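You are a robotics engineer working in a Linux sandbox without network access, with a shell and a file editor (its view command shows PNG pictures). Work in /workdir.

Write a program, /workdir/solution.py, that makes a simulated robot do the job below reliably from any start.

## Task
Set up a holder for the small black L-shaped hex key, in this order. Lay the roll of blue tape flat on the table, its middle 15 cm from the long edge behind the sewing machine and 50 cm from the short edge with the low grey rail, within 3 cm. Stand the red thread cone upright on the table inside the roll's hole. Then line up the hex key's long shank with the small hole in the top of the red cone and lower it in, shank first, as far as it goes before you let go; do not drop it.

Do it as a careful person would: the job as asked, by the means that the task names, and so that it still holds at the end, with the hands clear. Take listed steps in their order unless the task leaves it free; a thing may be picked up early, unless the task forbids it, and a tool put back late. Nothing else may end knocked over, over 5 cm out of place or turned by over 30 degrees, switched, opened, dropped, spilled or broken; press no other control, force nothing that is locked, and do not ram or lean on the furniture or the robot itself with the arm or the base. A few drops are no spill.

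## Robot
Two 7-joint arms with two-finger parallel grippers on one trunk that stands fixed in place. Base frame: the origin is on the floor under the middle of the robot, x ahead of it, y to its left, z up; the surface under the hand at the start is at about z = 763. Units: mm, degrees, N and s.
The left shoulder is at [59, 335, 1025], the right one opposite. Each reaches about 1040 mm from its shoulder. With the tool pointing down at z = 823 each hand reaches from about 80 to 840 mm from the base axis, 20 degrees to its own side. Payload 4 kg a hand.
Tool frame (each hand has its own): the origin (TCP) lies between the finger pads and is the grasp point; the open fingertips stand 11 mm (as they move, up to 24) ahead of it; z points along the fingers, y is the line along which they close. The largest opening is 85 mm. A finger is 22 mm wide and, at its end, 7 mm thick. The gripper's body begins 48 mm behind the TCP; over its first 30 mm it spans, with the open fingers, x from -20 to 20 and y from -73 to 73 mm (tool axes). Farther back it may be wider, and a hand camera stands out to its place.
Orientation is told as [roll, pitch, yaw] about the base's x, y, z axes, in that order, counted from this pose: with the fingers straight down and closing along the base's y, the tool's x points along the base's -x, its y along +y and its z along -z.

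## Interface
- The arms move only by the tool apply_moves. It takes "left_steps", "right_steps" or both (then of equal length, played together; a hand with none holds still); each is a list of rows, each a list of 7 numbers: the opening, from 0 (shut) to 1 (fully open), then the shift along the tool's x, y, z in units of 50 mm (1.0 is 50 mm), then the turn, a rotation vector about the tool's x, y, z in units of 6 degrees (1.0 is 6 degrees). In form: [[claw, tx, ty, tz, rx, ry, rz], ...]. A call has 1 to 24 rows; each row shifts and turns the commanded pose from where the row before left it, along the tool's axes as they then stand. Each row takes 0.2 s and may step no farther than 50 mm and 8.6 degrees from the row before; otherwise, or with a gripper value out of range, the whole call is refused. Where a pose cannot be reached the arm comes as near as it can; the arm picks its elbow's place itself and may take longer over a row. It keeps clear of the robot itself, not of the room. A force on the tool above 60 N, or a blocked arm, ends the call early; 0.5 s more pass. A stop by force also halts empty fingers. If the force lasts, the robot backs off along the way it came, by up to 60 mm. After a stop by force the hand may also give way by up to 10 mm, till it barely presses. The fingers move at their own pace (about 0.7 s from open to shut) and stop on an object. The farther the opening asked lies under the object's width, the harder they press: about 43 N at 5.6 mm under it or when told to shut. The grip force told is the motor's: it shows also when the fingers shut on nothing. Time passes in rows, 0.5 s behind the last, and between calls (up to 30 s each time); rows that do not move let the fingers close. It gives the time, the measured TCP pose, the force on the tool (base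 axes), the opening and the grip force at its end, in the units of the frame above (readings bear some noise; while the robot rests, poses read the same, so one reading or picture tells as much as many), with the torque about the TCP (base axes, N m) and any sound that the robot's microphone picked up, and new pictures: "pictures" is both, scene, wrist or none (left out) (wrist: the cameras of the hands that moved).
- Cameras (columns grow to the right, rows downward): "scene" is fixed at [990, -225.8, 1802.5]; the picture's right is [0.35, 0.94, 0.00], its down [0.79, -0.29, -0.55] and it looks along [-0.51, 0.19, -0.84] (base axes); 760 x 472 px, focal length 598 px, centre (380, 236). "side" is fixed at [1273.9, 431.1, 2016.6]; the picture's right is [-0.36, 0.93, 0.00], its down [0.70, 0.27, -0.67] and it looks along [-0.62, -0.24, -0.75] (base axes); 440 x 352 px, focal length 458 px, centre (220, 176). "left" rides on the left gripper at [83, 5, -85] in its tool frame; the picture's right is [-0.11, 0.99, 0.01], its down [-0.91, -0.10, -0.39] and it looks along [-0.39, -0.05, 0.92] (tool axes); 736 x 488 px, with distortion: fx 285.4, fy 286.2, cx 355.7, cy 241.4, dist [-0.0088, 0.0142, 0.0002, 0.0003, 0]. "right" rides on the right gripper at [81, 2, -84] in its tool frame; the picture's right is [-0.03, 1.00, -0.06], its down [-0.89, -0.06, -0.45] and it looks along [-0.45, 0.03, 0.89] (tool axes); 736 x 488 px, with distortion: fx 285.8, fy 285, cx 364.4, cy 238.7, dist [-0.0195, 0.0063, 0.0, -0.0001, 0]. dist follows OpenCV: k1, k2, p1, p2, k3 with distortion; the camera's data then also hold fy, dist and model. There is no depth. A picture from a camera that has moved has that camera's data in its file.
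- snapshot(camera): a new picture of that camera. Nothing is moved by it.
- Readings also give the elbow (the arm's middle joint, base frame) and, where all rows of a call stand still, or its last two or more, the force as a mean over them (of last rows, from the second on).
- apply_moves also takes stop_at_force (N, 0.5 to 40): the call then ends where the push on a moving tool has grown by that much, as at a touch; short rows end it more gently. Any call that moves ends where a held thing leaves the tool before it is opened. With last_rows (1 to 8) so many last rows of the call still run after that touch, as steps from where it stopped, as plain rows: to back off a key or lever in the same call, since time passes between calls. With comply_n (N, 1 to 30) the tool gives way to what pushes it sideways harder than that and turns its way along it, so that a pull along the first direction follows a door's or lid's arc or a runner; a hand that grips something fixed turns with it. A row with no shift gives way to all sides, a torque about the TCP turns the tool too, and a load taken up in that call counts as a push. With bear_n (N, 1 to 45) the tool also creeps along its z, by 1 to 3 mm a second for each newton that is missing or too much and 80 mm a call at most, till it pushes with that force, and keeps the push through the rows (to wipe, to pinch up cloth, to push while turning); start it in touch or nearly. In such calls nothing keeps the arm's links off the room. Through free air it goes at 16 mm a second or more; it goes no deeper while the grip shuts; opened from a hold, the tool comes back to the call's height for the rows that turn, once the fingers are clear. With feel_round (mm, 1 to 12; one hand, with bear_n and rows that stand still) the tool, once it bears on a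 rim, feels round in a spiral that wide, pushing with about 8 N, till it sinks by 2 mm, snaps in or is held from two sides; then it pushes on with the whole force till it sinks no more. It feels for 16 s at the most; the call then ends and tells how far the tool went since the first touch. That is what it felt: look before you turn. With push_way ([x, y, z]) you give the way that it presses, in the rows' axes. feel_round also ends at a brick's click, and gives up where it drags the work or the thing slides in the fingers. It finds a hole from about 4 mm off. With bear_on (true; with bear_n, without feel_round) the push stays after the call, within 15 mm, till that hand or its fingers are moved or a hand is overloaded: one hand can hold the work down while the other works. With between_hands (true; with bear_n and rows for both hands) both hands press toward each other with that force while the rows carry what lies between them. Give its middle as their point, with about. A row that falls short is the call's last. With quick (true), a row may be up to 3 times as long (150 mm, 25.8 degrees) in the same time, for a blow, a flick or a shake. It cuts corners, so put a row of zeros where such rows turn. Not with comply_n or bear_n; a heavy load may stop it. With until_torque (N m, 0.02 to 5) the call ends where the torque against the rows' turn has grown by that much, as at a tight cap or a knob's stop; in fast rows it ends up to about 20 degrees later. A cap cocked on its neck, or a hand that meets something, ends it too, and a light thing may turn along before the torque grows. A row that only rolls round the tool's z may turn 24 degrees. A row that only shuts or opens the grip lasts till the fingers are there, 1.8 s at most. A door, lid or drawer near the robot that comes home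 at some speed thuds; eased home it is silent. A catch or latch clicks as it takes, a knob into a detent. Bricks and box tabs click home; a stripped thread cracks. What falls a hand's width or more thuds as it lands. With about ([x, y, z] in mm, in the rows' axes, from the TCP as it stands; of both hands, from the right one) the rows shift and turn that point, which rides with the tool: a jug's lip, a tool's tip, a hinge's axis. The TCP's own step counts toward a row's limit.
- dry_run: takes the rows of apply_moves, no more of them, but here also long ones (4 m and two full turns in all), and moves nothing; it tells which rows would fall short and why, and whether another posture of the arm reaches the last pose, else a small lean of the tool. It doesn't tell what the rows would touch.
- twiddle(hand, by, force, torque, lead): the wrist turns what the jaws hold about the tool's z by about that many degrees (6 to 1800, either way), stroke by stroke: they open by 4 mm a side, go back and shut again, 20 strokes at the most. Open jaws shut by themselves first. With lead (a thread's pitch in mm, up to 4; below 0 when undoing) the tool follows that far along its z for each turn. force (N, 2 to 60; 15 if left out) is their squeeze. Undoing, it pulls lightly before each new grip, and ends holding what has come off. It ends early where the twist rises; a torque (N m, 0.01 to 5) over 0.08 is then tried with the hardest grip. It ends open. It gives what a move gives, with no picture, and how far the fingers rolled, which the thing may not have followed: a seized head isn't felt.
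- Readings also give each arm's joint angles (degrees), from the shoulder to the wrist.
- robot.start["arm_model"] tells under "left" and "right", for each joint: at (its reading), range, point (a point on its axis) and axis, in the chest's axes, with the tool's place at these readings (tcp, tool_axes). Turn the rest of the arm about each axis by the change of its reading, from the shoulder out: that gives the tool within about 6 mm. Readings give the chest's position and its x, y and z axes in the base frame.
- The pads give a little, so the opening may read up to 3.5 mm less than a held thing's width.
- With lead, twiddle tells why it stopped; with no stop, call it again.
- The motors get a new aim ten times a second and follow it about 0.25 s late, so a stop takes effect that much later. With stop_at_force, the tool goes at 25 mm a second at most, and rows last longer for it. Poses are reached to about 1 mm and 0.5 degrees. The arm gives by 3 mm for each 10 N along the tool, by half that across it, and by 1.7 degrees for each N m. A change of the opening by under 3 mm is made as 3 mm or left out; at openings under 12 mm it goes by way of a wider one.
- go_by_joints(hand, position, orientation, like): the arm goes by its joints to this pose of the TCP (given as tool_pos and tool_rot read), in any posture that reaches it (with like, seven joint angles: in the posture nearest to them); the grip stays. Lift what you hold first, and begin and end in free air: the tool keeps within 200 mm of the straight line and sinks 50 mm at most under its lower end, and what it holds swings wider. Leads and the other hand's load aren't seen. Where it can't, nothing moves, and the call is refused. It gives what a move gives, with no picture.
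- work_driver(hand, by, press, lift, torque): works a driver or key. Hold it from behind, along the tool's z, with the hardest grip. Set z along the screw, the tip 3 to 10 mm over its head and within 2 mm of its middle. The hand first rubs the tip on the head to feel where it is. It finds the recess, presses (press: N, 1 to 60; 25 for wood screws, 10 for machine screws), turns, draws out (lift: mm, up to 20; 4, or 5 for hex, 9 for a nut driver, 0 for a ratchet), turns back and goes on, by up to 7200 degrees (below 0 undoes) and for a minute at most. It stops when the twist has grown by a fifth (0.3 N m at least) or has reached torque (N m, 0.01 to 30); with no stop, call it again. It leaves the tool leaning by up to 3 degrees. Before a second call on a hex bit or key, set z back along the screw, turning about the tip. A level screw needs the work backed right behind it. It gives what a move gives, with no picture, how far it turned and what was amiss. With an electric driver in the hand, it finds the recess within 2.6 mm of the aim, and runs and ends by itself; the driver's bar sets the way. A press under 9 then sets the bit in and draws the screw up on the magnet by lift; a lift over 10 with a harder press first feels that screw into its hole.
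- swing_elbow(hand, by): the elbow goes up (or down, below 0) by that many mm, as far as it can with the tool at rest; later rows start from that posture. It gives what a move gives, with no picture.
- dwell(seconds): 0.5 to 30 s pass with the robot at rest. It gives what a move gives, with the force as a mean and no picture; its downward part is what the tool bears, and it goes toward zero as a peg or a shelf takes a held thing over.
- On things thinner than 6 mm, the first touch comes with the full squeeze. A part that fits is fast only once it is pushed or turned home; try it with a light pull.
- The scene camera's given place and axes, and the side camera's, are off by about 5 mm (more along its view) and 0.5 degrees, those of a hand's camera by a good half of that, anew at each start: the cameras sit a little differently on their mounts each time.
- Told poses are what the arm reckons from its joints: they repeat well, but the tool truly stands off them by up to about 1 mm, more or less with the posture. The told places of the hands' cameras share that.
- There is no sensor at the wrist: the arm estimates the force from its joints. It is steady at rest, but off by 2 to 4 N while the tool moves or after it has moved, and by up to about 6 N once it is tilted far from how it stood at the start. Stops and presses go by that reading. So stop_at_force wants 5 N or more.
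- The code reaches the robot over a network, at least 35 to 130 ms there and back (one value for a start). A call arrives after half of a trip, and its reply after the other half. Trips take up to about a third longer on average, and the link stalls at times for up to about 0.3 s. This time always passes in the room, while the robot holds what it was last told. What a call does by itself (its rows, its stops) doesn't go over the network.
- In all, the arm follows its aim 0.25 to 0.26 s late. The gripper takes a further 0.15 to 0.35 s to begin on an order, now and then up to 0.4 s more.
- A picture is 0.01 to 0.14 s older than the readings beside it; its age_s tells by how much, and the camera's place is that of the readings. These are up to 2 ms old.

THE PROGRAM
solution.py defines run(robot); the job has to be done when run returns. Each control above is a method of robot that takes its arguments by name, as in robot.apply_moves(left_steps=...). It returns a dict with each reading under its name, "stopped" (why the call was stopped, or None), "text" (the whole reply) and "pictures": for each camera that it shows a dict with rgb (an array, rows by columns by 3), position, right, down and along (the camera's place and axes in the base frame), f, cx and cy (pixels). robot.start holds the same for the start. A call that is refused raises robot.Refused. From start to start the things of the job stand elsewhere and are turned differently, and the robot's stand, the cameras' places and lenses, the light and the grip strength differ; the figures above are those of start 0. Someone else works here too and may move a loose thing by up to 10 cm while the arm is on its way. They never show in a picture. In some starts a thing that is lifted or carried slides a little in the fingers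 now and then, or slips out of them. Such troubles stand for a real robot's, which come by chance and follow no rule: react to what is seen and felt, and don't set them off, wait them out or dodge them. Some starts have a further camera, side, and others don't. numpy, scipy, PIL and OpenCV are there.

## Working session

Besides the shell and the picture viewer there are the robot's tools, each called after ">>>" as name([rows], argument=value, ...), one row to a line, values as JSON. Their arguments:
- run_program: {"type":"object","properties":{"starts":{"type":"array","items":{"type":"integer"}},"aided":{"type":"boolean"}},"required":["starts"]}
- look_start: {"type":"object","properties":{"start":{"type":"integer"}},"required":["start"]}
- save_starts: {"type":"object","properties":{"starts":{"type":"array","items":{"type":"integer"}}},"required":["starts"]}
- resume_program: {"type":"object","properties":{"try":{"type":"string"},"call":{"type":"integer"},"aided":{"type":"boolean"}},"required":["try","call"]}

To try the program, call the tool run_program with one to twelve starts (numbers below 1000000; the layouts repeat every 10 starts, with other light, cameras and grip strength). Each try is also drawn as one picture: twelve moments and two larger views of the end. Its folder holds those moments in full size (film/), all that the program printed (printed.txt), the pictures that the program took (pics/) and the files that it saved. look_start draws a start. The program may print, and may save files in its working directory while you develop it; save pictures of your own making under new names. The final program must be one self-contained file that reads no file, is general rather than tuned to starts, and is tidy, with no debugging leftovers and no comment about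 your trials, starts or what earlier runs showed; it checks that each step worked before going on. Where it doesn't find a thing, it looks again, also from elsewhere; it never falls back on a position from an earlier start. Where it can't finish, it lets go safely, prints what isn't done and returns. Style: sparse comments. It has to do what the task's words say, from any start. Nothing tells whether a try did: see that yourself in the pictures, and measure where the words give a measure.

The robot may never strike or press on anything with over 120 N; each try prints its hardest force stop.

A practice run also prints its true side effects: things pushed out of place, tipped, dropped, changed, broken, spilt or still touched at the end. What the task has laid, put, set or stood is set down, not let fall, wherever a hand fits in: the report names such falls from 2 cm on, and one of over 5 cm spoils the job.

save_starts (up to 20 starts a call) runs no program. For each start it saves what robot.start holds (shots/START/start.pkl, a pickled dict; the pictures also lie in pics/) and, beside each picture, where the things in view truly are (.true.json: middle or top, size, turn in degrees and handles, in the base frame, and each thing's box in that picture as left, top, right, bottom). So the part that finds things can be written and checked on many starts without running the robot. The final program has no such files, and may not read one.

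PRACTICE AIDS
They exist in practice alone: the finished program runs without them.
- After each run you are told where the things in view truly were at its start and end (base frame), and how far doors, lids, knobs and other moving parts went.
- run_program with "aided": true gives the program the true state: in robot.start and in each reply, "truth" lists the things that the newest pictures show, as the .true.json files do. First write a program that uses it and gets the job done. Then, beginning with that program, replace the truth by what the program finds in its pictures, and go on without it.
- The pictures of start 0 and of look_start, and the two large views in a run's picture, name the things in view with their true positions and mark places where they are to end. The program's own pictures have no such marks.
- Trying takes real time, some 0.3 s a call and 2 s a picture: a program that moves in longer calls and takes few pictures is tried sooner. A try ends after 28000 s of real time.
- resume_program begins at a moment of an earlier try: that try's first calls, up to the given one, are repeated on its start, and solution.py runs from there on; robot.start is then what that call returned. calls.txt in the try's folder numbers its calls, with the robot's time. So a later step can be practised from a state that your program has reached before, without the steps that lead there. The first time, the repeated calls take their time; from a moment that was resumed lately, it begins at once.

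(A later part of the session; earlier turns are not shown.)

>>> run_program(starts=[15,17,18,19,12,11], aided=true)

```text
start 15: the program ran to its end; ended at 270 s after 181 calls; force stops 0; side effects: none; picture: runs/017_start15/film.png
truly, at the start (base frame, mm): masking tape middle [418.0, 43.0, 773.0], turned 156.0 degrees; table's back leaf top [435.0, 123.0, 761.0], turned 89.0 degrees; red thread cone middle [565.0, 276.0, 820.0], turned -168.0 degrees; hex key middle [350.0, -317.0, 762.0], turned 175.0 degrees; blue thread cone middle [476.0, 382.0, 820.0], turned 107.0 degrees
truly, at the end (base frame, mm): masking tape middle [442.0, 14.0, 773.0], turned 154.0 degrees; table's back leaf top [435.0, 123.0, 761.0], turned 89.0 degrees; red thread cone middle [442.0, 14.0, 820.0], turned -168.0 degrees; hex key middle [417.0, 15.0, 836.0], turned -3.0 degrees; blue thread cone middle [476.0, 382.0, 820.0], turned 107.0 degrees; brown patch middle [715.0, -155.0, 863.0], its own corners [[779.0, -215.0, 863.0], [763.0, -81.0, 863.0], [652.0, -94.0, 863.0], [667.0, -228.0, 863.0]], 100% lying open; brown patch middle [717.0, -155.0, 860.0], its own corners [[779.0, -215.0, 860.0], [771.0, -86.0, 860.0], [659.0, -89.0, 860.0], [662.0, -224.0, 860.0]], 100% lying open; brown patch middle [718.0, -155.0, 862.0], its own corners [[774.0, -224.0, 862.0], [781.0, -95.0, 862.0], [663.0, -86.0, 862.0], [661.0, -222.0, 862.0]], 100% lying open; brown thread cone middle [653.0, 550.0, 847.0], turned 89.0 degrees; tied bundle of patches middle [713.0, -155.0, 843.0], turned 90.0 degrees; brown patch middle [696.0, -346.0, 779.0], its own corners [[717.0, -431.0, 779.0], [776.0, -309.0, 779.0], [674.0, -260.0, 779.0], [615.0, -383.0,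 779.0]], 100% lying open; brown patch middle [696.0, -347.0, 778.0], its own corners [[722.0, -431.0, 778.0], [774.0, -306.0, 778.0], [663.0, -267.0, 778.0], [618.0, -388.0, 778.0]], 100% lying open
truly, parts that move: foot lifter lever turns from 0 (shut) to 80 (open) degrees: 80 at the start, 80 to 80 on the way, 80 at the end; winder latch turns from 0 (shut) to 22 (open) degrees: 0 at the start, 0 to 0 on the way, 0 at the end; foot pressure knob turns from -180 (shut) to 180 (open) degrees: 0 at the start, 0 to 0 on the way, 0 at the end; presser foot slides from 0 (shut) to 12 (open) mm: 12 at the start, 12 to 12 on the way, 12 at the end
Setback: there is no way to carry the hex key
Setback: there is no way to carry the hex key
The holder is set up, with the key in it.

start 17: the program ran to its end; ended at 163 s after 104 calls; force stops 0; side effects: none; picture: runs/017_start17/film.png
truly, at the start (base frame, mm): masking tape middle [450.0, 67.0, 773.0], turned 60.0 degrees; table's back leaf top [402.0, 143.0, 760.0], turned 91.0 degrees; red thread cone middle [305.0, 195.0, 819.0], turned 170.0 degrees; hex key middle [403.0, -180.0, 761.0], turned -157.0 degrees; brown patch middle [693.0, -124.0, 863.0], its own corners [[759.0, -182.0, 862.0], [738.0, -48.0, 862.0], [627.0, -65.0, 863.0], [648.0, -199.0, 863.0]], 100% lying open; brown patch middle [694.0, -124.0, 860.0], its own corners [[759.0, -181.0, 860.0], [746.0, -53.0, 860.0], [634.0, -60.0, 860.0], [643.0, -196.0, 860.0]], 100% lying open; brown patch middle [696.0, -124.0, 861.0], its own corners [[754.0, -191.0, 861.0], [756.0, -62.0, 861.0], [638.0, -58.0, 861.0], [641.0, -193.0, 861.0]], 100% lying open; blue thread cone middle [436.0, 414.0, 819.0], turned 33.0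 degrees; tied bundle of patches middle [691.0, -125.0, 845.0], turned 93.0 degrees; tied bundle of patches middle [694.0, -122.0, 814.0], turned 94.0 degrees; tied bundle of patches middle [692.0, -121.0, 779.0], turned 94.0 degrees
truly, at the end (base frame, mm): masking tape middle [412.0, 36.0, 773.0], turned 58.0 degrees; table's back leaf top [402.0, 143.0, 760.0], turned 91.0 degrees; red thread cone middle [412.0, 35.0, 819.0], turned 170.0 degrees; hex key middle [387.0, 35.0, 834.0], turned 4.0 degrees; blue thread cone middle [436.0, 414.0, 819.0], turned 33.0 degrees; brown patch middle [693.0, -124.0, 863.0], its own corners [[759.0, -182.0, 862.0], [738.0, -48.0, 862.0], [627.0, -65.0, 863.0], [648.0, -199.0, 863.0]], 100% lying open; brown patch middle [694.0, -124.0, 860.0], its own corners [[759.0, -181.0, 860.0], [746.0, -53.0, 860.0], [634.0, -60.0, 860.0], [643.0, -196.0, 860.0]], 100% lying open; brown patch middle [696.0, -124.0, 861.0], its own corners [[754.0, -191.0, 861.0], [756.0, -62.0, 861.0], [638.0, -58.0, 861.0], [641.0, -193.0, 861.0]], 100% lying open; brown thread cone middle [603.0, 578.0, 846.0], turned 91.0 degrees; tied bundle of patches middle [691.0, -125.0, 845.0], turned 93.0 degrees; brown patch middle [678.0, -317.0, 778.0], its own corners [[703.0, -401.0, 778.0], [756.0, -276.0, 778.0], [653.0, -232.0, 778.0], [600.0, -357.0, 778.0]], 100% lying open; brown patch middle [680.0, -318.0, 777.0], its own corners [[709.0, -401.0, 777.0], [756.0, -274.0, 777.0], [644.0, -238.0, 777.0], [604.0, -361.0, 777.0]], 100% lying open; tied bundle of patches middle [694.0, -122.0, 814.0], turned 94.0 degrees
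truly, parts that move: foot lifter lever turns from 0 (shut) to 80 (open) degrees: 80 at the start, 80 to 80 on the way, 80 at the end; foot pressure knob turns from -180 (shut) to 180 (open) degrees: 0 at the start, 0 to 0 on the way, 0 at the end
The holder is set up, with the key in it.

start 18: the program ran to its end; ended at 182 s after 106 calls; force stops 0; side effects: none; picture: runs/017_start18/film.png
truly, at the start (base frame, mm): masking tape middle [370.0, 212.0, 764.0], turned 72.0 degrees; table's back leaf top [388.0, 94.0, 752.0], turned 88.0 degrees; red thread cone middle [390.0, 89.0, 811.0], turned -96.0 degrees; hex key middle [350.0, -187.0, 753.0], turned -61.0 degrees; brown patch middle [657.0, -193.0, 860.0], its own corners [[720.0, -255.0, 859.0], [707.0, -120.0, 859.0], [595.0, -130.0, 860.0], [607.0, -265.0, 860.0]], 100% lying open; brown patch middle [657.0, -193.0, 857.0], its own corners [[717.0, -255.0, 857.0], [714.0, -126.0, 857.0], [602.0, -125.0, 857.0], [600.0, -260.0, 857.0]], 100% lying open; brown patch middle [660.0, -193.0, 858.0], its own corners [[713.0, -263.0, 858.0], [724.0, -134.0, 858.0], [607.0, -122.0, 858.0], [601.0, -258.0, 858.0]], 100% lying open; tied bundle of patches middle [658.0, -193.0, 840.0], turned 89.0 degrees; tied bundle of patches middle [661.0, -191.0, 806.0], turned 90.0 degrees; blue thread cone middle [426.0, 343.0, 811.0], turned 78.0 degrees; tied bundle of patches middle [660.0, -189.0, 771.0], turned 90.0 degrees; foot pressure knob middle [846.0, 31.0, 1023.0], turned to 0.0 degrees (shut -180.0, open 180.0); foot lifter lever middle [789.0, 44.0, 867.0], turned to 80.0 degrees (shut 0.0, open 80.0)
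truly, at the end (base frame, mm): masking tape middle [391.0, -13.0, 764.0], turned 24.0 degrees; table's back leaf top [388.0, 94.0, 752.0], turned 88.0 degrees; red thread cone middle [391.0, -12.0, 811.0], turned -96.0 degrees; hex key middle [367.0, -8.0, 826.0], turned -6.0 degrees; blue thread cone middle [426.0, 343.0, 811.0], turned 78.0 degrees; brown patch middle [657.0, -193.0, 860.0], its own corners [[720.0, -255.0, 859.0], [707.0, -120.0, 859.0], [595.0, -130.0, 860.0], [607.0, -265.0, 860.0]], 100% lying open; brown patch middle [657.0, -193.0, 857.0], its own corners [[717.0, -255.0, 857.0], [714.0, -126.0, 857.0], [602.0, -125.0, 857.0], [600.0, -260.0, 857.0]], 100% lying open; brown patch middle [660.0, -193.0, 858.0], its own corners [[713.0, -263.0, 858.0], [724.0, -134.0, 858.0], [607.0, -122.0, 858.0], [601.0, -258.0, 858.0]], 100% lying open; tied bundle of patches middle [658.0, -193.0, 840.0], turned 89.0 degrees; brown thread cone middle [619.0, 514.0, 838.0], turned 88.0 degrees; brown patch middle [633.0, -383.0, 770.0], its own corners [[653.0, -469.0, 770.0], [714.0, -348.0, 770.0], [614.0, -297.0, 770.0], [552.0, -418.0, 770.0]], 100% lying open; tied bundle of patches middle [661.0, -191.0, 806.0], turned 90.0 degrees; brown patch middle [635.0, -384.0, 769.0], its own corners [[658.0, -469.0, 769.0], [714.0, -346.0, 769.0], [604.0, -303.0, 769.0], [555.0, -423.0, 769.0]], 100% lying open; tied bundle of patches middle [637.0, -384.0, 760.0], turned 60.0 degrees
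truly, parts that move: foot pressure knob turns from -180 (shut) to 180 (open) degrees: 0 at the start, 0 to 0 on the way, 0 at the end; foot lifter lever turns from 0 (shut) to 80 (open) degrees: 80 at the start, 80 to 80 on the way, 80 at the end; presser foot slides from 0 (shut) to 12 (open) mm: 12 at the start, 12 to 12 on the way, 12 at the end
The holder is set up, with the key in it.

start 19: the program ran to its end; ended at 182 s after 115 calls; force stops 0; side effects: none; picture: runs/017_start19/film.png
truly, at the start (base frame, mm): masking tape middle [500.0, 0.0, 767.0], turned 141.0 degrees; table's back leaf top [401.0, 81.0, 754.0], turned 93.0 degrees; red thread cone middle [402.0, 222.0, 814.0], turned -17.0 degrees; hex key middle [367.0, -359.0, 756.0], turned 156.0 degrees; brown patch middle [702.0, -175.0, 855.0], its own corners [[770.0, -231.0, 855.0], [744.0, -98.0, 855.0], [634.0, -119.0, 855.0], [659.0, -252.0, 855.0]], 100% lying open; brown patch middle [703.0, -176.0, 852.0], its own corners [[770.0, -231.0, 852.0], [752.0, -103.0, 852.0], [640.0, -114.0, 852.0], [654.0, -249.0, 852.0]], 100% lying open; brown patch middle [705.0, -176.0, 853.0], its own corners [[765.0, -240.0, 853.0], [762.0, -111.0, 853.0], [644.0, -111.0, 853.0], [652.0, -246.0, 853.0]], 100% lying open; tied bundle of patches middle [700.0, -176.0, 837.0], turned 95.0 degrees; tied bundle of patches middle [702.0, -174.0, 806.0], turned 96.0 degrees; blue thread cone middle [408.0, 348.0, 814.0], turned 138.0 degrees
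truly, at the end (base frame, mm): masking tape middle [417.0, -24.0, 767.0], turned 141.0 degrees; table's back leaf top [401.0, 81.0, 754.0], turned 93.0 degrees; red thread cone middle [417.0, -23.0, 814.0], turned -18.0 degrees; hex key middle [391.0, -23.0, 829.0], turned 7.0 degrees; blue thread cone middle [408.0, 348.0, 814.0], turned 138.0 degrees; brown patch middle [702.0, -175.0, 855.0], its own corners [[770.0, -231.0, 855.0], [744.0, -98.0, 855.0], [634.0, -119.0, 855.0], [659.0, -252.0, 855.0]], 100% lying open; brown patch middle [703.0, -176.0, 852.0], its own corners [[770.0, -231.0, 852.0], [752.0, -103.0, 852.0], [640.0, -114.0, 852.0], [654.0, -249.0, 852.0]], 100% lying open; brown patch middle [705.0, -176.0, 853.0], its own corners [[765.0, -240.0, 853.0], [762.0, -111.0, 853.0], [644.0, -111.0, 853.0], [652.0, -246.0, 853.0]], 100% lying open; tied bundle of patches middle [700.0, -176.0, 837.0], turned 95.0 degrees; brown thread cone middle [587.0, 523.0, 841.0], turned 93.0 degrees; tied bundle of patches middle [702.0, -174.0, 806.0], turned 96.0 degrees; brown patch middle [695.0, -368.0, 771.0], its own corners [[723.0, -451.0, 771.0], [772.0, -325.0, 771.0], [666.0, -284.0, 771.0], [618.0, -411.0, 771.0]], 100% lying open; brown patch middle [696.0, -369.0, 770.0], its own corners [[728.0, -451.0, 770.0], [771.0, -322.0, 770.0], [657.0, -291.0, 770.0], [621.0, -416.0, 770.0]], 100% lying open; tied bundle of patches middle [698.0, -368.0, 762.0], turned 66.0 degrees
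truly, parts that move: foot lifter lever turns from 0 (shut) to 80 (open) degrees: 80 at the start, 80 to 80 on the way, 80 at the end; foot pressure knob turns from -180 (shut) to 180 (open) degrees: 0 at the start, 0 to 0 on the way, 0 at the end; presser foot slides from 0 (shut) to 12 (open) mm: 12 at the start, 12 to 12 on the way, 12 at the end
The holder is set up, with the key in it.

start 12: the program ran to its end; ended at 217 s after 139 calls; force stops 2, the hardest at 71 N; side effects: none; picture: runs/017_start12/film.png
truly, at the start (base frame, mm): masking tape middle [476.0, 206.0, 768.0], turned 108.0 degrees; table's back leaf top [362.0, 120.0, 757.0], turned 89.0 degrees; red thread cone middle [331.0, 270.0, 816.0], turned 120.0 degrees; hex key middle [332.0, -113.0, 758.0], turned -104.0 degrees; blue thread cone middle [386.0, 380.0, 816.0], turned 117.0 degrees; brown thread cone middle [579.0, 548.0, 843.0], turned 89.0 degrees; brown patch middle [643.0, -156.0, 859.0], its own corners [[708.0, -217.0, 859.0], [691.0, -82.0, 859.0], [580.0, -96.0, 859.0], [596.0, -230.0, 859.0]], 100% lying open; brown patch middle [645.0, -157.0, 856.0], its own corners [[708.0, -216.0, 856.0], [699.0, -87.0, 856.0], [586.0, -91.0, 856.0], [591.0, -226.0, 856.0]], 100% lying open; brown patch middle [646.0, -157.0, 858.0], its own corners [[702.0, -226.0, 858.0], [709.0, -96.0, 858.0], [591.0, -88.0, 858.0], [589.0, -224.0, 858.0]], 100% lying open; brown thread cone middle [614.0, 638.0, 843.0], turned 89.0 degrees; tied bundle of patches middle [641.0, -157.0, 839.0], turned 91.0 degrees; tied bundle of patches middle [644.0, -155.0, 807.0], turned 92.0 degrees; tied bundle of patches middle [643.0, -154.0, 774.0], turned 92.0 degrees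; winder latch middle [836.0, 295.0, 1019.0], turned to 0.0 degrees (shut 0.0, open 22.0); handwheel middle [848.0, 502.0, 953.0], turned to -0.0 degrees (shut 0.0, open 360.0); gold bobbin middle [838.0, 271.0, 1021.0], turned 89.0 degrees
truly, at the end (base frame, mm): masking tape middle [368.0, 15.0, 768.0], turned 107.0 degrees; table's back leaf top [362.0, 120.0, 757.0], turned 89.0 degrees; red thread cone middle [368.0, 14.0, 816.0], turned 120.0 degrees; hex key middle [344.0, 9.0, 831.0], turned 10.0 degrees; blue thread cone middle [386.0, 380.0, 816.0], turned 117.0 degrees; brown patch middle [643.0, -156.0, 859.0], its own corners [[708.0, -217.0, 859.0], [691.0, -82.0, 859.0], [580.0, -96.0, 859.0], [596.0, -230.0, 859.0]], 100% lying open; brown patch middle [645.0, -157.0, 856.0], its own corners [[708.0, -216.0, 856.0], [699.0, -87.0, 856.0], [586.0, -91.0, 856.0], [591.0, -226.0, 856.0]], 100% lying open; brown patch middle [646.0, -157.0, 858.0], its own corners [[702.0, -226.0, 858.0], [709.0, -96.0, 858.0], [591.0, -88.0, 858.0], [589.0, -224.0, 858.0]], 100% lying open; brown thread cone middle [579.0, 548.0, 843.0], turned 89.0 degrees; tied bundle of patches middle [641.0, -157.0, 839.0], turned 91.0 degrees; brown patch middle [623.0, -348.0, 775.0], its own corners [[645.0, -433.0, 775.0], [703.0, -311.0, 775.0], [601.0, -263.0, 775.0], [543.0, -385.0, 776.0]], 100% lying open; brown patch middle [624.0, -350.0, 774.0], its own corners [[650.0, -434.0, 774.0], [702.0, -309.0, 774.0], [591.0, -269.0, 774.0], [546.0, -391.0, 774.0]], 100% lying open; tied bundle of patches middle [644.0, -155.0, 807.0], turned 92.0 degrees; tied bundle of patches middle [627.0, -349.0, 765.0], turned 62.0 degrees
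truly, parts that move: winder latch turns from 0 (shut) to 22 (open) degrees: 0 at the start, 0 to 0 on the way, 0 at the end; handwheel turns from 0 (shut) to 360 (open) degrees: -0 at the start, -0 to -0 on the way, -0 at the end; foot lifter lever turns from 0 (shut) to 80 (open) degrees: 80 at the start, 80 to 80 on the way, 80 at the end; foot pressure knob turns from -180 (shut) to 180 (open) degrees: 0 at the start, 0 to 0 on the way, 0 at the end; bobbin slide plate slides from 0 (shut) to 50 (open) mm: 0 at the start, 0 to 0 on the way, 0 at the end
The holder is set up, with the key in it.

start 11: the program ran to its end; ended at 365 s after 257 calls; force stops 1, the hardest at 60 N; side effects: hex key was dropped, not set down; picture: runs/017_start11/film.png
truly, at the start (base frame, mm): masking tape middle [706.0, -33.0, 765.0], turned -5.0 degrees; table's back leaf top [739.0, 37.0, 752.0], turned 45.0 degrees; red thread cone middle [803.0, 217.0, 811.0], turned 128.0 degrees; hex key middle [413.0, -147.0, 753.0], turned 124.0 degrees
truly, at the end (base frame, mm): masking tape middle [668.0, -42.0, 765.0], turned -7.0 degrees; table's back leaf top [739.0, 37.0, 752.0], turned 45.0 degrees; red thread cone middle [667.0, -41.0, 811.0], turned 128.0 degrees; hex key middle [183.0, 0.0, 47.0], turned -116.0 degrees; blue thread cone middle [957.0, 207.0, 811.0], turned 86.0 degrees; brown patch middle [746.0, -358.0, 856.0], its own corners [[749.0, -446.0, 856.0], [832.0, -338.0, 856.0], [743.0, -269.0, 856.0], [660.0, -377.0, 856.0]], 100% lying open; brown patch middle [746.0, -359.0, 854.0], its own corners [[750.0, -445.0, 853.0], [834.0, -347.0, 854.0], [751.0, -271.0, 854.0], [659.0, -370.0, 854.0]], 100% lying open;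 brown patch middle [747.0, -360.0, 855.0], its own corners [[739.0, -448.0, 855.0], [834.0, -360.0, 855.0], [756.0, -272.0, 855.0], [660.0, -368.0, 855.0]], 100% lying open; tied bundle of patches middle [744.0, -357.0, 837.0], turned 46.0 degrees; brown patch middle [597.0, -480.0, 768.0], its own corners [[553.0, -556.0, 768.0], [680.0, -509.0, 768.0], [641.0, -403.0, 768.0], [513.0, -451.0, 768.0]], 100% lying open; brown patch middle [597.0, -482.0, 767.0], its own corners [[557.0, -560.0, 767.0], [681.0, -507.0, 767.0], [629.0, -401.0, 767.0], [512.0, -457.0, 767.0]], 100% lying open; tied bundle of patches middle [748.0, -357.0, 805.0], turned 48.0 degrees; tied bundle of patches middle [599.0, -483.0, 759.0], turned 17.0 degrees
truly, parts that move: foot lifter lever turns from 0 (shut) to 80 (open) degrees: 80 at the start, 80 to 80 on the way, 80 at the end; foot pressure knob turns from -180 (shut) to 180 (open) degrees: 0 at the start, 0 to 0 on the way, 0 at the end; presser foot slides from 0 (shut) to 12 (open) mm: 12 at the start, 12 to 12 on the way, 12 at the end; winder latch turns from 0 (shut) to 22 (open) degrees: 0 at the start, 0 to 0 on the way, 0 at the end
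Setback: the right hand did not get where it was sent: stopped in row 4 (right hand): the held thing left the tool; the commanded pose is now the measured one
Setback: the hex key is nowhere to be seen
Setback: the hex key is nowhere to be seen
Setback: the hex key is nowhere to be seen
Setback: the hex key is nowhere to be seen
Setback: the hex key is nowhere to be seen
Setback: the hex key is nowhere to be seen
Setback: the hex key is nowhere to be seen
Not done: lowering the key into the cone
```

```bash
cd /workdir; sed -n '/== insert_key/,/== recover/p' runs/017_start11/dev.txt | sed 's/ q \[[^]]*\]//' | grep -v -e '^ locate' | cut -c1-190 | awk '/ w [0-4]\.|hold|==|SETB/' | head -60
```

```text
== insert_key
   #76 apply right t 125.3 [ 420.6 -130.9  775.6] F [-1.3, -0.5, 0.8] w 4.8 0.0  
   #77 apply right t 126.0 [ 420.6 -130.9  775.5] F [-2.6, -1.4, 7.2] w 4.8 0.1  
   #78 apply right t 127.5 [ 420.6 -131.1  775.5] F [-1.8, -0.1, 0.5] w 0.0 63.6  stopped in row 2 (right hand): the force on the tool passed its limit at 60 N (the readings are from after t
   #79 apply right t 128.6 [ 421.  -130.8  794.7] F [-0.9, 0.3, -1.1] w 0.0 64.5  
   #93 apply right t 143.9 [ 397.7 -145.   775.6] F [-1.2, 0.4, -0.4] w 4.0 0.0  
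   #94 apply right t 144.6 [ 397.8 -144.9  775.5] F [-2.5, -0.6, 6.4] w 4.0 0.1  
   #95 apply right t 146.4 [ 398.3 -144.6  775.6] F [-1.7, -0.2, 7.2] w 2.7 75.2  
   #96 apply right t 147.6 [ 397.  -145.6  790.5] F [-0.8, -0.7, -0.8] w 2.7 75.5  
 hold hex key at [ 417.1 -140.9  767.2] size [91.3 35.1] tilt 90.0  ERR [13.1 10.1 15.2] true tilt 91 size 95.0 shares ['0.61'] moved [-0.2 -0.2  0.9] [-0.1  0.   0.6]
== put_aside
   #98 apply right t 148.9 [ 406.5 -175.2  791.2] F [-1.5, -0.1, -1.2] w 0.0 64.2  stopped in row 4 (right hand): the held thing left the tool; the commanded pose is now the measured one
!! SETBACK the right hand did not get where it was sent: stopped in row 4 (right hand): the held thing left the tool; the commanded pose is now the measured one
== recover
```

```bash
cd /workdir && for s in 15 17 18 19 12; do echo "--- $s"; grep -e '^ hold' -e SETB -e 'goal ERR' runs/017_start$s/dev.txt | sed 's/size \[[^]]*\]//; s/ at \[[^]]*\]//; s/ size [0-9.]*//' | cut -c1-170; done
```

```text
--- 15
goal ERR [-2.4  1.2 -0.1] [(array([ 1.4, -1.5,  7.6]), np.float64(0.9230769230769231)), (array([-1.2, -2.1, -3.1]), np.float64(0.9102564102564102))]
 hold roll  tilt 0.8  ERR [ 0.1 -0.3 -0.6] true tilt 0 shares ['0.75'] moved [-0.2 -0.1  0.8] [ 0.3 -0.7  0. ]
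 hold roll  tilt 0.3  ERR [-0.  -0.9 -0.7] true tilt 1 shares ['0.74'] moved [-0.  -0.1 -0.1] [ 0.1  0.1 -0.1]
 hold red cone  tilt 0.7  ERR [1.6 0.  0.1] true tilt 0 shares ['0.81'] moved [-0.2 -0.4 -0.8] [-0.  -0.7  0. ]
 hold red cone  tilt 0.3  ERR [1.4 0.1 0.4] true tilt 1 shares ['0.80'] moved [0.5 0.1 0.3] [-0.1  0.2  0. ]
 hold hex key  tilt 87.6  ERR [4.4 1.2 5.9] true tilt 1 shares ['0.58'] moved [  1.4  -1.7 -13.5] [20.6 -2.3  0.6]
!! SETBACK there is no way to carry the hex key
!! SETBACK there is no way to carry the hex key
 hold hex key  tilt 88.6  ERR [ 3.3 -1.   3.2] true tilt 1 shares ['0.61'] moved [ 1.1  0.5 -6.4] [ 8.1 -1.5 -0.6]
!! SETBACK there is no way to carry the hex key
!! SETBACK there is no way to carry the hex key
 hold hex key  tilt 89.7  ERR [ 3.  -0.4  0.9] true tilt 0 shares ['0.56'] moved [-0.   0.8 -1. ] [ 0.5 -0.4 -0.4]
 hold hex key  tilt 90.0  ERR [-0.5 -2.2  0.3] true tilt 1 shares ['0.69'] moved [-0.2  0.5  0.8] [-2.1  0.1 -0.4]
 hold hex key  tilt 90.5  ERR [ 0.6 -0.6  0.6] true tilt 0 shares ['0.97'] moved [-0.1 -0.6  0.8] [-0.5 -0.1 -0.4]
 hold hex key  tilt 4.3  ERR [ 0.5  0.7 -0.4] true tilt 96 shares ['1.00', '0.97'] moved [-0.8 -0.   1.3] [ 4.4 -1.  -0.3]
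 hold hex key  tilt 0.5  ERR [ 0.3 -0.3 -0. ] true tilt 91 shares ['1.00', '0.94'] moved [ 0.2  0.2 -0.6] [0.5 0.1 0.1]
 hold hex key  tilt 0.2  ERR [-0.2  0.1 -0.4] true tilt 91 shares ['1.00', '0.97'] moved [ 0.   0.  -0.1] [0.3 0.1 0.1]
 hold hex key  tilt 0.9  ERR [-0.1  1.6 -0.4] true tilt 91 shares ['0.89', '0.83'] moved [-0.2 -0.1  0.6] [ 0.8 -0.3  0.1]
--- 17
goal ERR [-2.2  1.2  0.3] [(array([1.2, 2.2, 1.1]), np.float64(0.9615384615384616)), (array([ 2.4, -0.2,  2.5]), np.float64(0.9102564102564102))]
 hold roll  tilt 0.1  ERR [ 0.7 -2.  -0.2] true tilt 0 shares ['0.72'] moved [1.2 0.8 0.3] [ 0.3 -0.1  0.1]
 hold roll  tilt 0.1  ERR [ 0.8 -1.6  0.7] true tilt 0 shares ['0.73'] moved [ 0.3  0.  -0.3] [0. 0. 0.]
 hold red cone  tilt 0.6  ERR [ 2.5 -1.3  1.6] true tilt 0 shares ['0.77'] moved [-0.2 -0.3 -1.1] [-0.1 -0.6 -0.1]
 hold red cone  tilt 0.1  ERR [ 1.4 -0.5  0.8] true tilt 0 shares ['0.85'] moved [0.  0.1 0.2] [-0.1  0.2  0. ]
 hold hex key  tilt 89.9  ERR [-0.6  0.6  0.4] true tilt 0 shares ['0.89'] moved [0.  0.3 0.1] [0.1 0.  0.1]
 hold hex key  tilt 0.6  ERR [ 0.9 -0.6 -0.4] true tilt 90 shares ['1.00', '0.83'] moved [ 0.4 -0.2 -1.7] [0.7 1.5 0.2]
 hold hex key  tilt 0.4  ERR [ 0.8 -0.7 -0.7] true tilt 90 shares ['1.00', '0.94'] moved [-0.5  0.4 -0. ] [0.1 0.3 0.1]
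 hold hex key  tilt 0.2  ERR [ 1.2  0.1 -0.5] true tilt 90 shares ['1.00', '0.94'] moved [-0.  -0.1  0.2] [-0.1  0.   0. ]
 hold hex key  tilt 0.3  ERR [ 0.9 -0.8 -0.8] true tilt 90 shares ['0.86', '0.89'] moved [ 0.2 -0.   0.1] [-0.1 -0.3 -0.2]
--- 18
goal ERR [-1.9  1.4  0.8] [(array([ 1.4, -0.6,  1.7]), np.float64(0.9871794871794872)), (array([0.1, 1.4, 0.8]), np.float64(1.0))]
 hold roll  tilt 0.3  ERR [1.9 0.4 0.4] true tilt 0 shares ['0.72'] moved [ 1.2 -0.6  0.3] [-0.4 -0.1  0.1]
 hold roll  tilt 0.3  ERR [ 2.6 -1.5  0.4] true tilt 0 shares ['0.73'] moved [-0.2 -0.   0. ] [ 0.1 -0.1  0.2]
 hold red cone  tilt 0.4  ERR [ 1.  -2.   0.1] true tilt 0 shares ['0.80'] moved [-0.3 -0.3  0.1] [ 0.  -0.5 -0. ]
 hold red cone  tilt 0.5  ERR [ 1.1 -1.2  1.1] true tilt 1 shares ['0.79'] moved [ 0.2 -0.1 -0.7] [-0.1  0.1 -0.2]
 hold hex key  tilt 90.1  ERR [-0.3  0.4  0. ] true tilt 1 shares ['1.00'] moved [-0.   0.8  0.3] [-0.4 -0.3 -0.1]
 hold hex key  tilt 1.9  ERR [0.8 0.1 0.1] true tilt 88 shares ['1.00', '0.97'] moved [ 0.4 -0.1 -0.7] [-1.9  0.9  0.1]
 hold hex key  tilt 0.4  ERR [ 0.4 -0.6 -0.6] true tilt 89 shares ['1.00', '0.94'] moved [ 0.5  0.2 -1.1] [0.4 0.5 0.1]
 hold hex key  tilt 0.4  ERR [0.5 0.2 0.1] true tilt 89 shares ['1.00', '0.94'] moved [-0.2  0.1  0.6] [-0.4 -0.1 -0.1]
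 hold hex key  tilt 0.9  ERR [ 1.2 -0.8 -0.2] true tilt 89 shares ['0.86', '0.86'] moved [ 0.1 -0.4 -0.2] [-0.9  0.1 -0.3]
--- 19
goal ERR [-0.5  6.8  0.9] [(array([-0.7,  0.1,  4.6]), np.float64(0.8846153846153846)), (array([-0.9,  2.4, -1.6]), np.float64(0.8846153846153846))]
 hold roll  tilt 0.5  ERR [-0.1  2.4  0.1] true tilt 1 shares ['0.78'] moved [ 1.6 -1.1  0.4] [-0.1 -0.  -0.2]
 hold roll  tilt 0.2  ERR [ 0.1  2.6 -0.1] true tilt 0 shares ['0.77'] moved [-0.2 -0.  -0.2] [-0. -0.  0.]
 hold red cone  tilt 0.8  ERR [ 2.2 -0.5  1.7] true tilt 0 shares ['0.81'] moved [-0.1 -1.4 -1.3] [ 0.4 -0.7  0.1]
 hold red cone  tilt 0.3  ERR [ 1.5 -0.3  0.3] true tilt 0 shares ['0.81'] moved [-0.2 -0.   0.4] [-0.   0.   0.4]
 hold red cone  tilt 0.5  ERR [ 1.5 -0.1  0.4] true tilt 1 shares ['0.80'] moved [0.1 0.3 0.3] [-0.1  0.   0.1]
 hold hex key  tilt 90.2  ERR [0.2 2.1 0.6] true tilt 0 shares ['1.00'] moved [-0.4  0.2  0.2] [-0.3  0.  -0.4]
 hold hex key  tilt 0.7  ERR [-0.1  0.4  0.7] true tilt 90 shares ['0.86', '0.69'] moved [ 0.1 -0.1 -1.4] [0.7 0.8 0.3]
 hold hex key  tilt 0.3  ERR [0.6 0.7 0.6] true tilt 90 shares ['0.86', '0.69'] moved [0.  0.5 0.1] [0.  0.2 0. ]
 hold hex key  tilt 0.2  ERR [0.8 0.2 0.8] true tilt 90 shares ['0.78', '0.61'] moved [0.1 0.1 0.4] [-0.2 -0.2 -0.1]
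--- 12
goal ERR [-2.   4.1 -0.2] [(array([ 2.5, -0.1,  1. ]), np.float64(0.8846153846153846)), (array([-0.7, -1.2, -4.5]), np.float64(0.8205128205128205))]
 hold roll  tilt 0.5  ERR [0.8 0.2 0.1] true tilt 0 shares ['0.75'] moved [-0.3  0.9 -0.3] [ 0.3 -0.5 -0.1]
 hold roll  tilt 0.0  ERR [ 1.2 -0.4 -0.2] true tilt 1 shares ['0.74'] moved [ 0.1 -0.3 -0. ] [ 0.1 -0.  -0.1]
 hold red cone  tilt 1.0  ERR [ 1.9 -0.4  0.9] true tilt 0 shares ['0.80'] moved [-0.4  0.2 -1.7] [ 0.1 -1.   0.2]
 hold red cone  tilt 0.1  ERR [ 1.7 -0.4  0.8] true tilt 1 shares ['0.83'] moved [-0.2 -0.2  0.4] [0.  0.1 0.1]
 hold hex key  tilt 89.8  ERR [-0.  -0.6 -0.2] true tilt 1 shares ['1.00'] moved [-0.3  0.7 -1. ] [ 0.4 -0.1  0.2]
 hold hex key  tilt 0.5  ERR [ 0.8  0.9 -1.1] true tilt 91 shares ['0.81', '0.97'] moved [-0.6 -0.1  2.1] [ 0.5 -1.4  0.3]
 hold hex key  tilt 0.7  ERR [-0.1  0.9 -0.6] true tilt 91 shares ['0.81', '0.89'] moved [ 0.1  0.1 -0.2] [0.2 0.  0.1]
 hold hex key  tilt 0.5  ERR [ 0.3  1.  -0.9] true tilt 90 shares ['0.78', '0.89'] moved [-0.  -0.2 -0.9] [ 0.   0.2 -0.1]
 hold hex key  tilt 0.3  ERR [-0.2  0.6 -1. ] true tilt 90 shares ['0.72', '0.86'] moved [0.1 0.2 0.3] [ 0.1  0.3 -0.1]
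```

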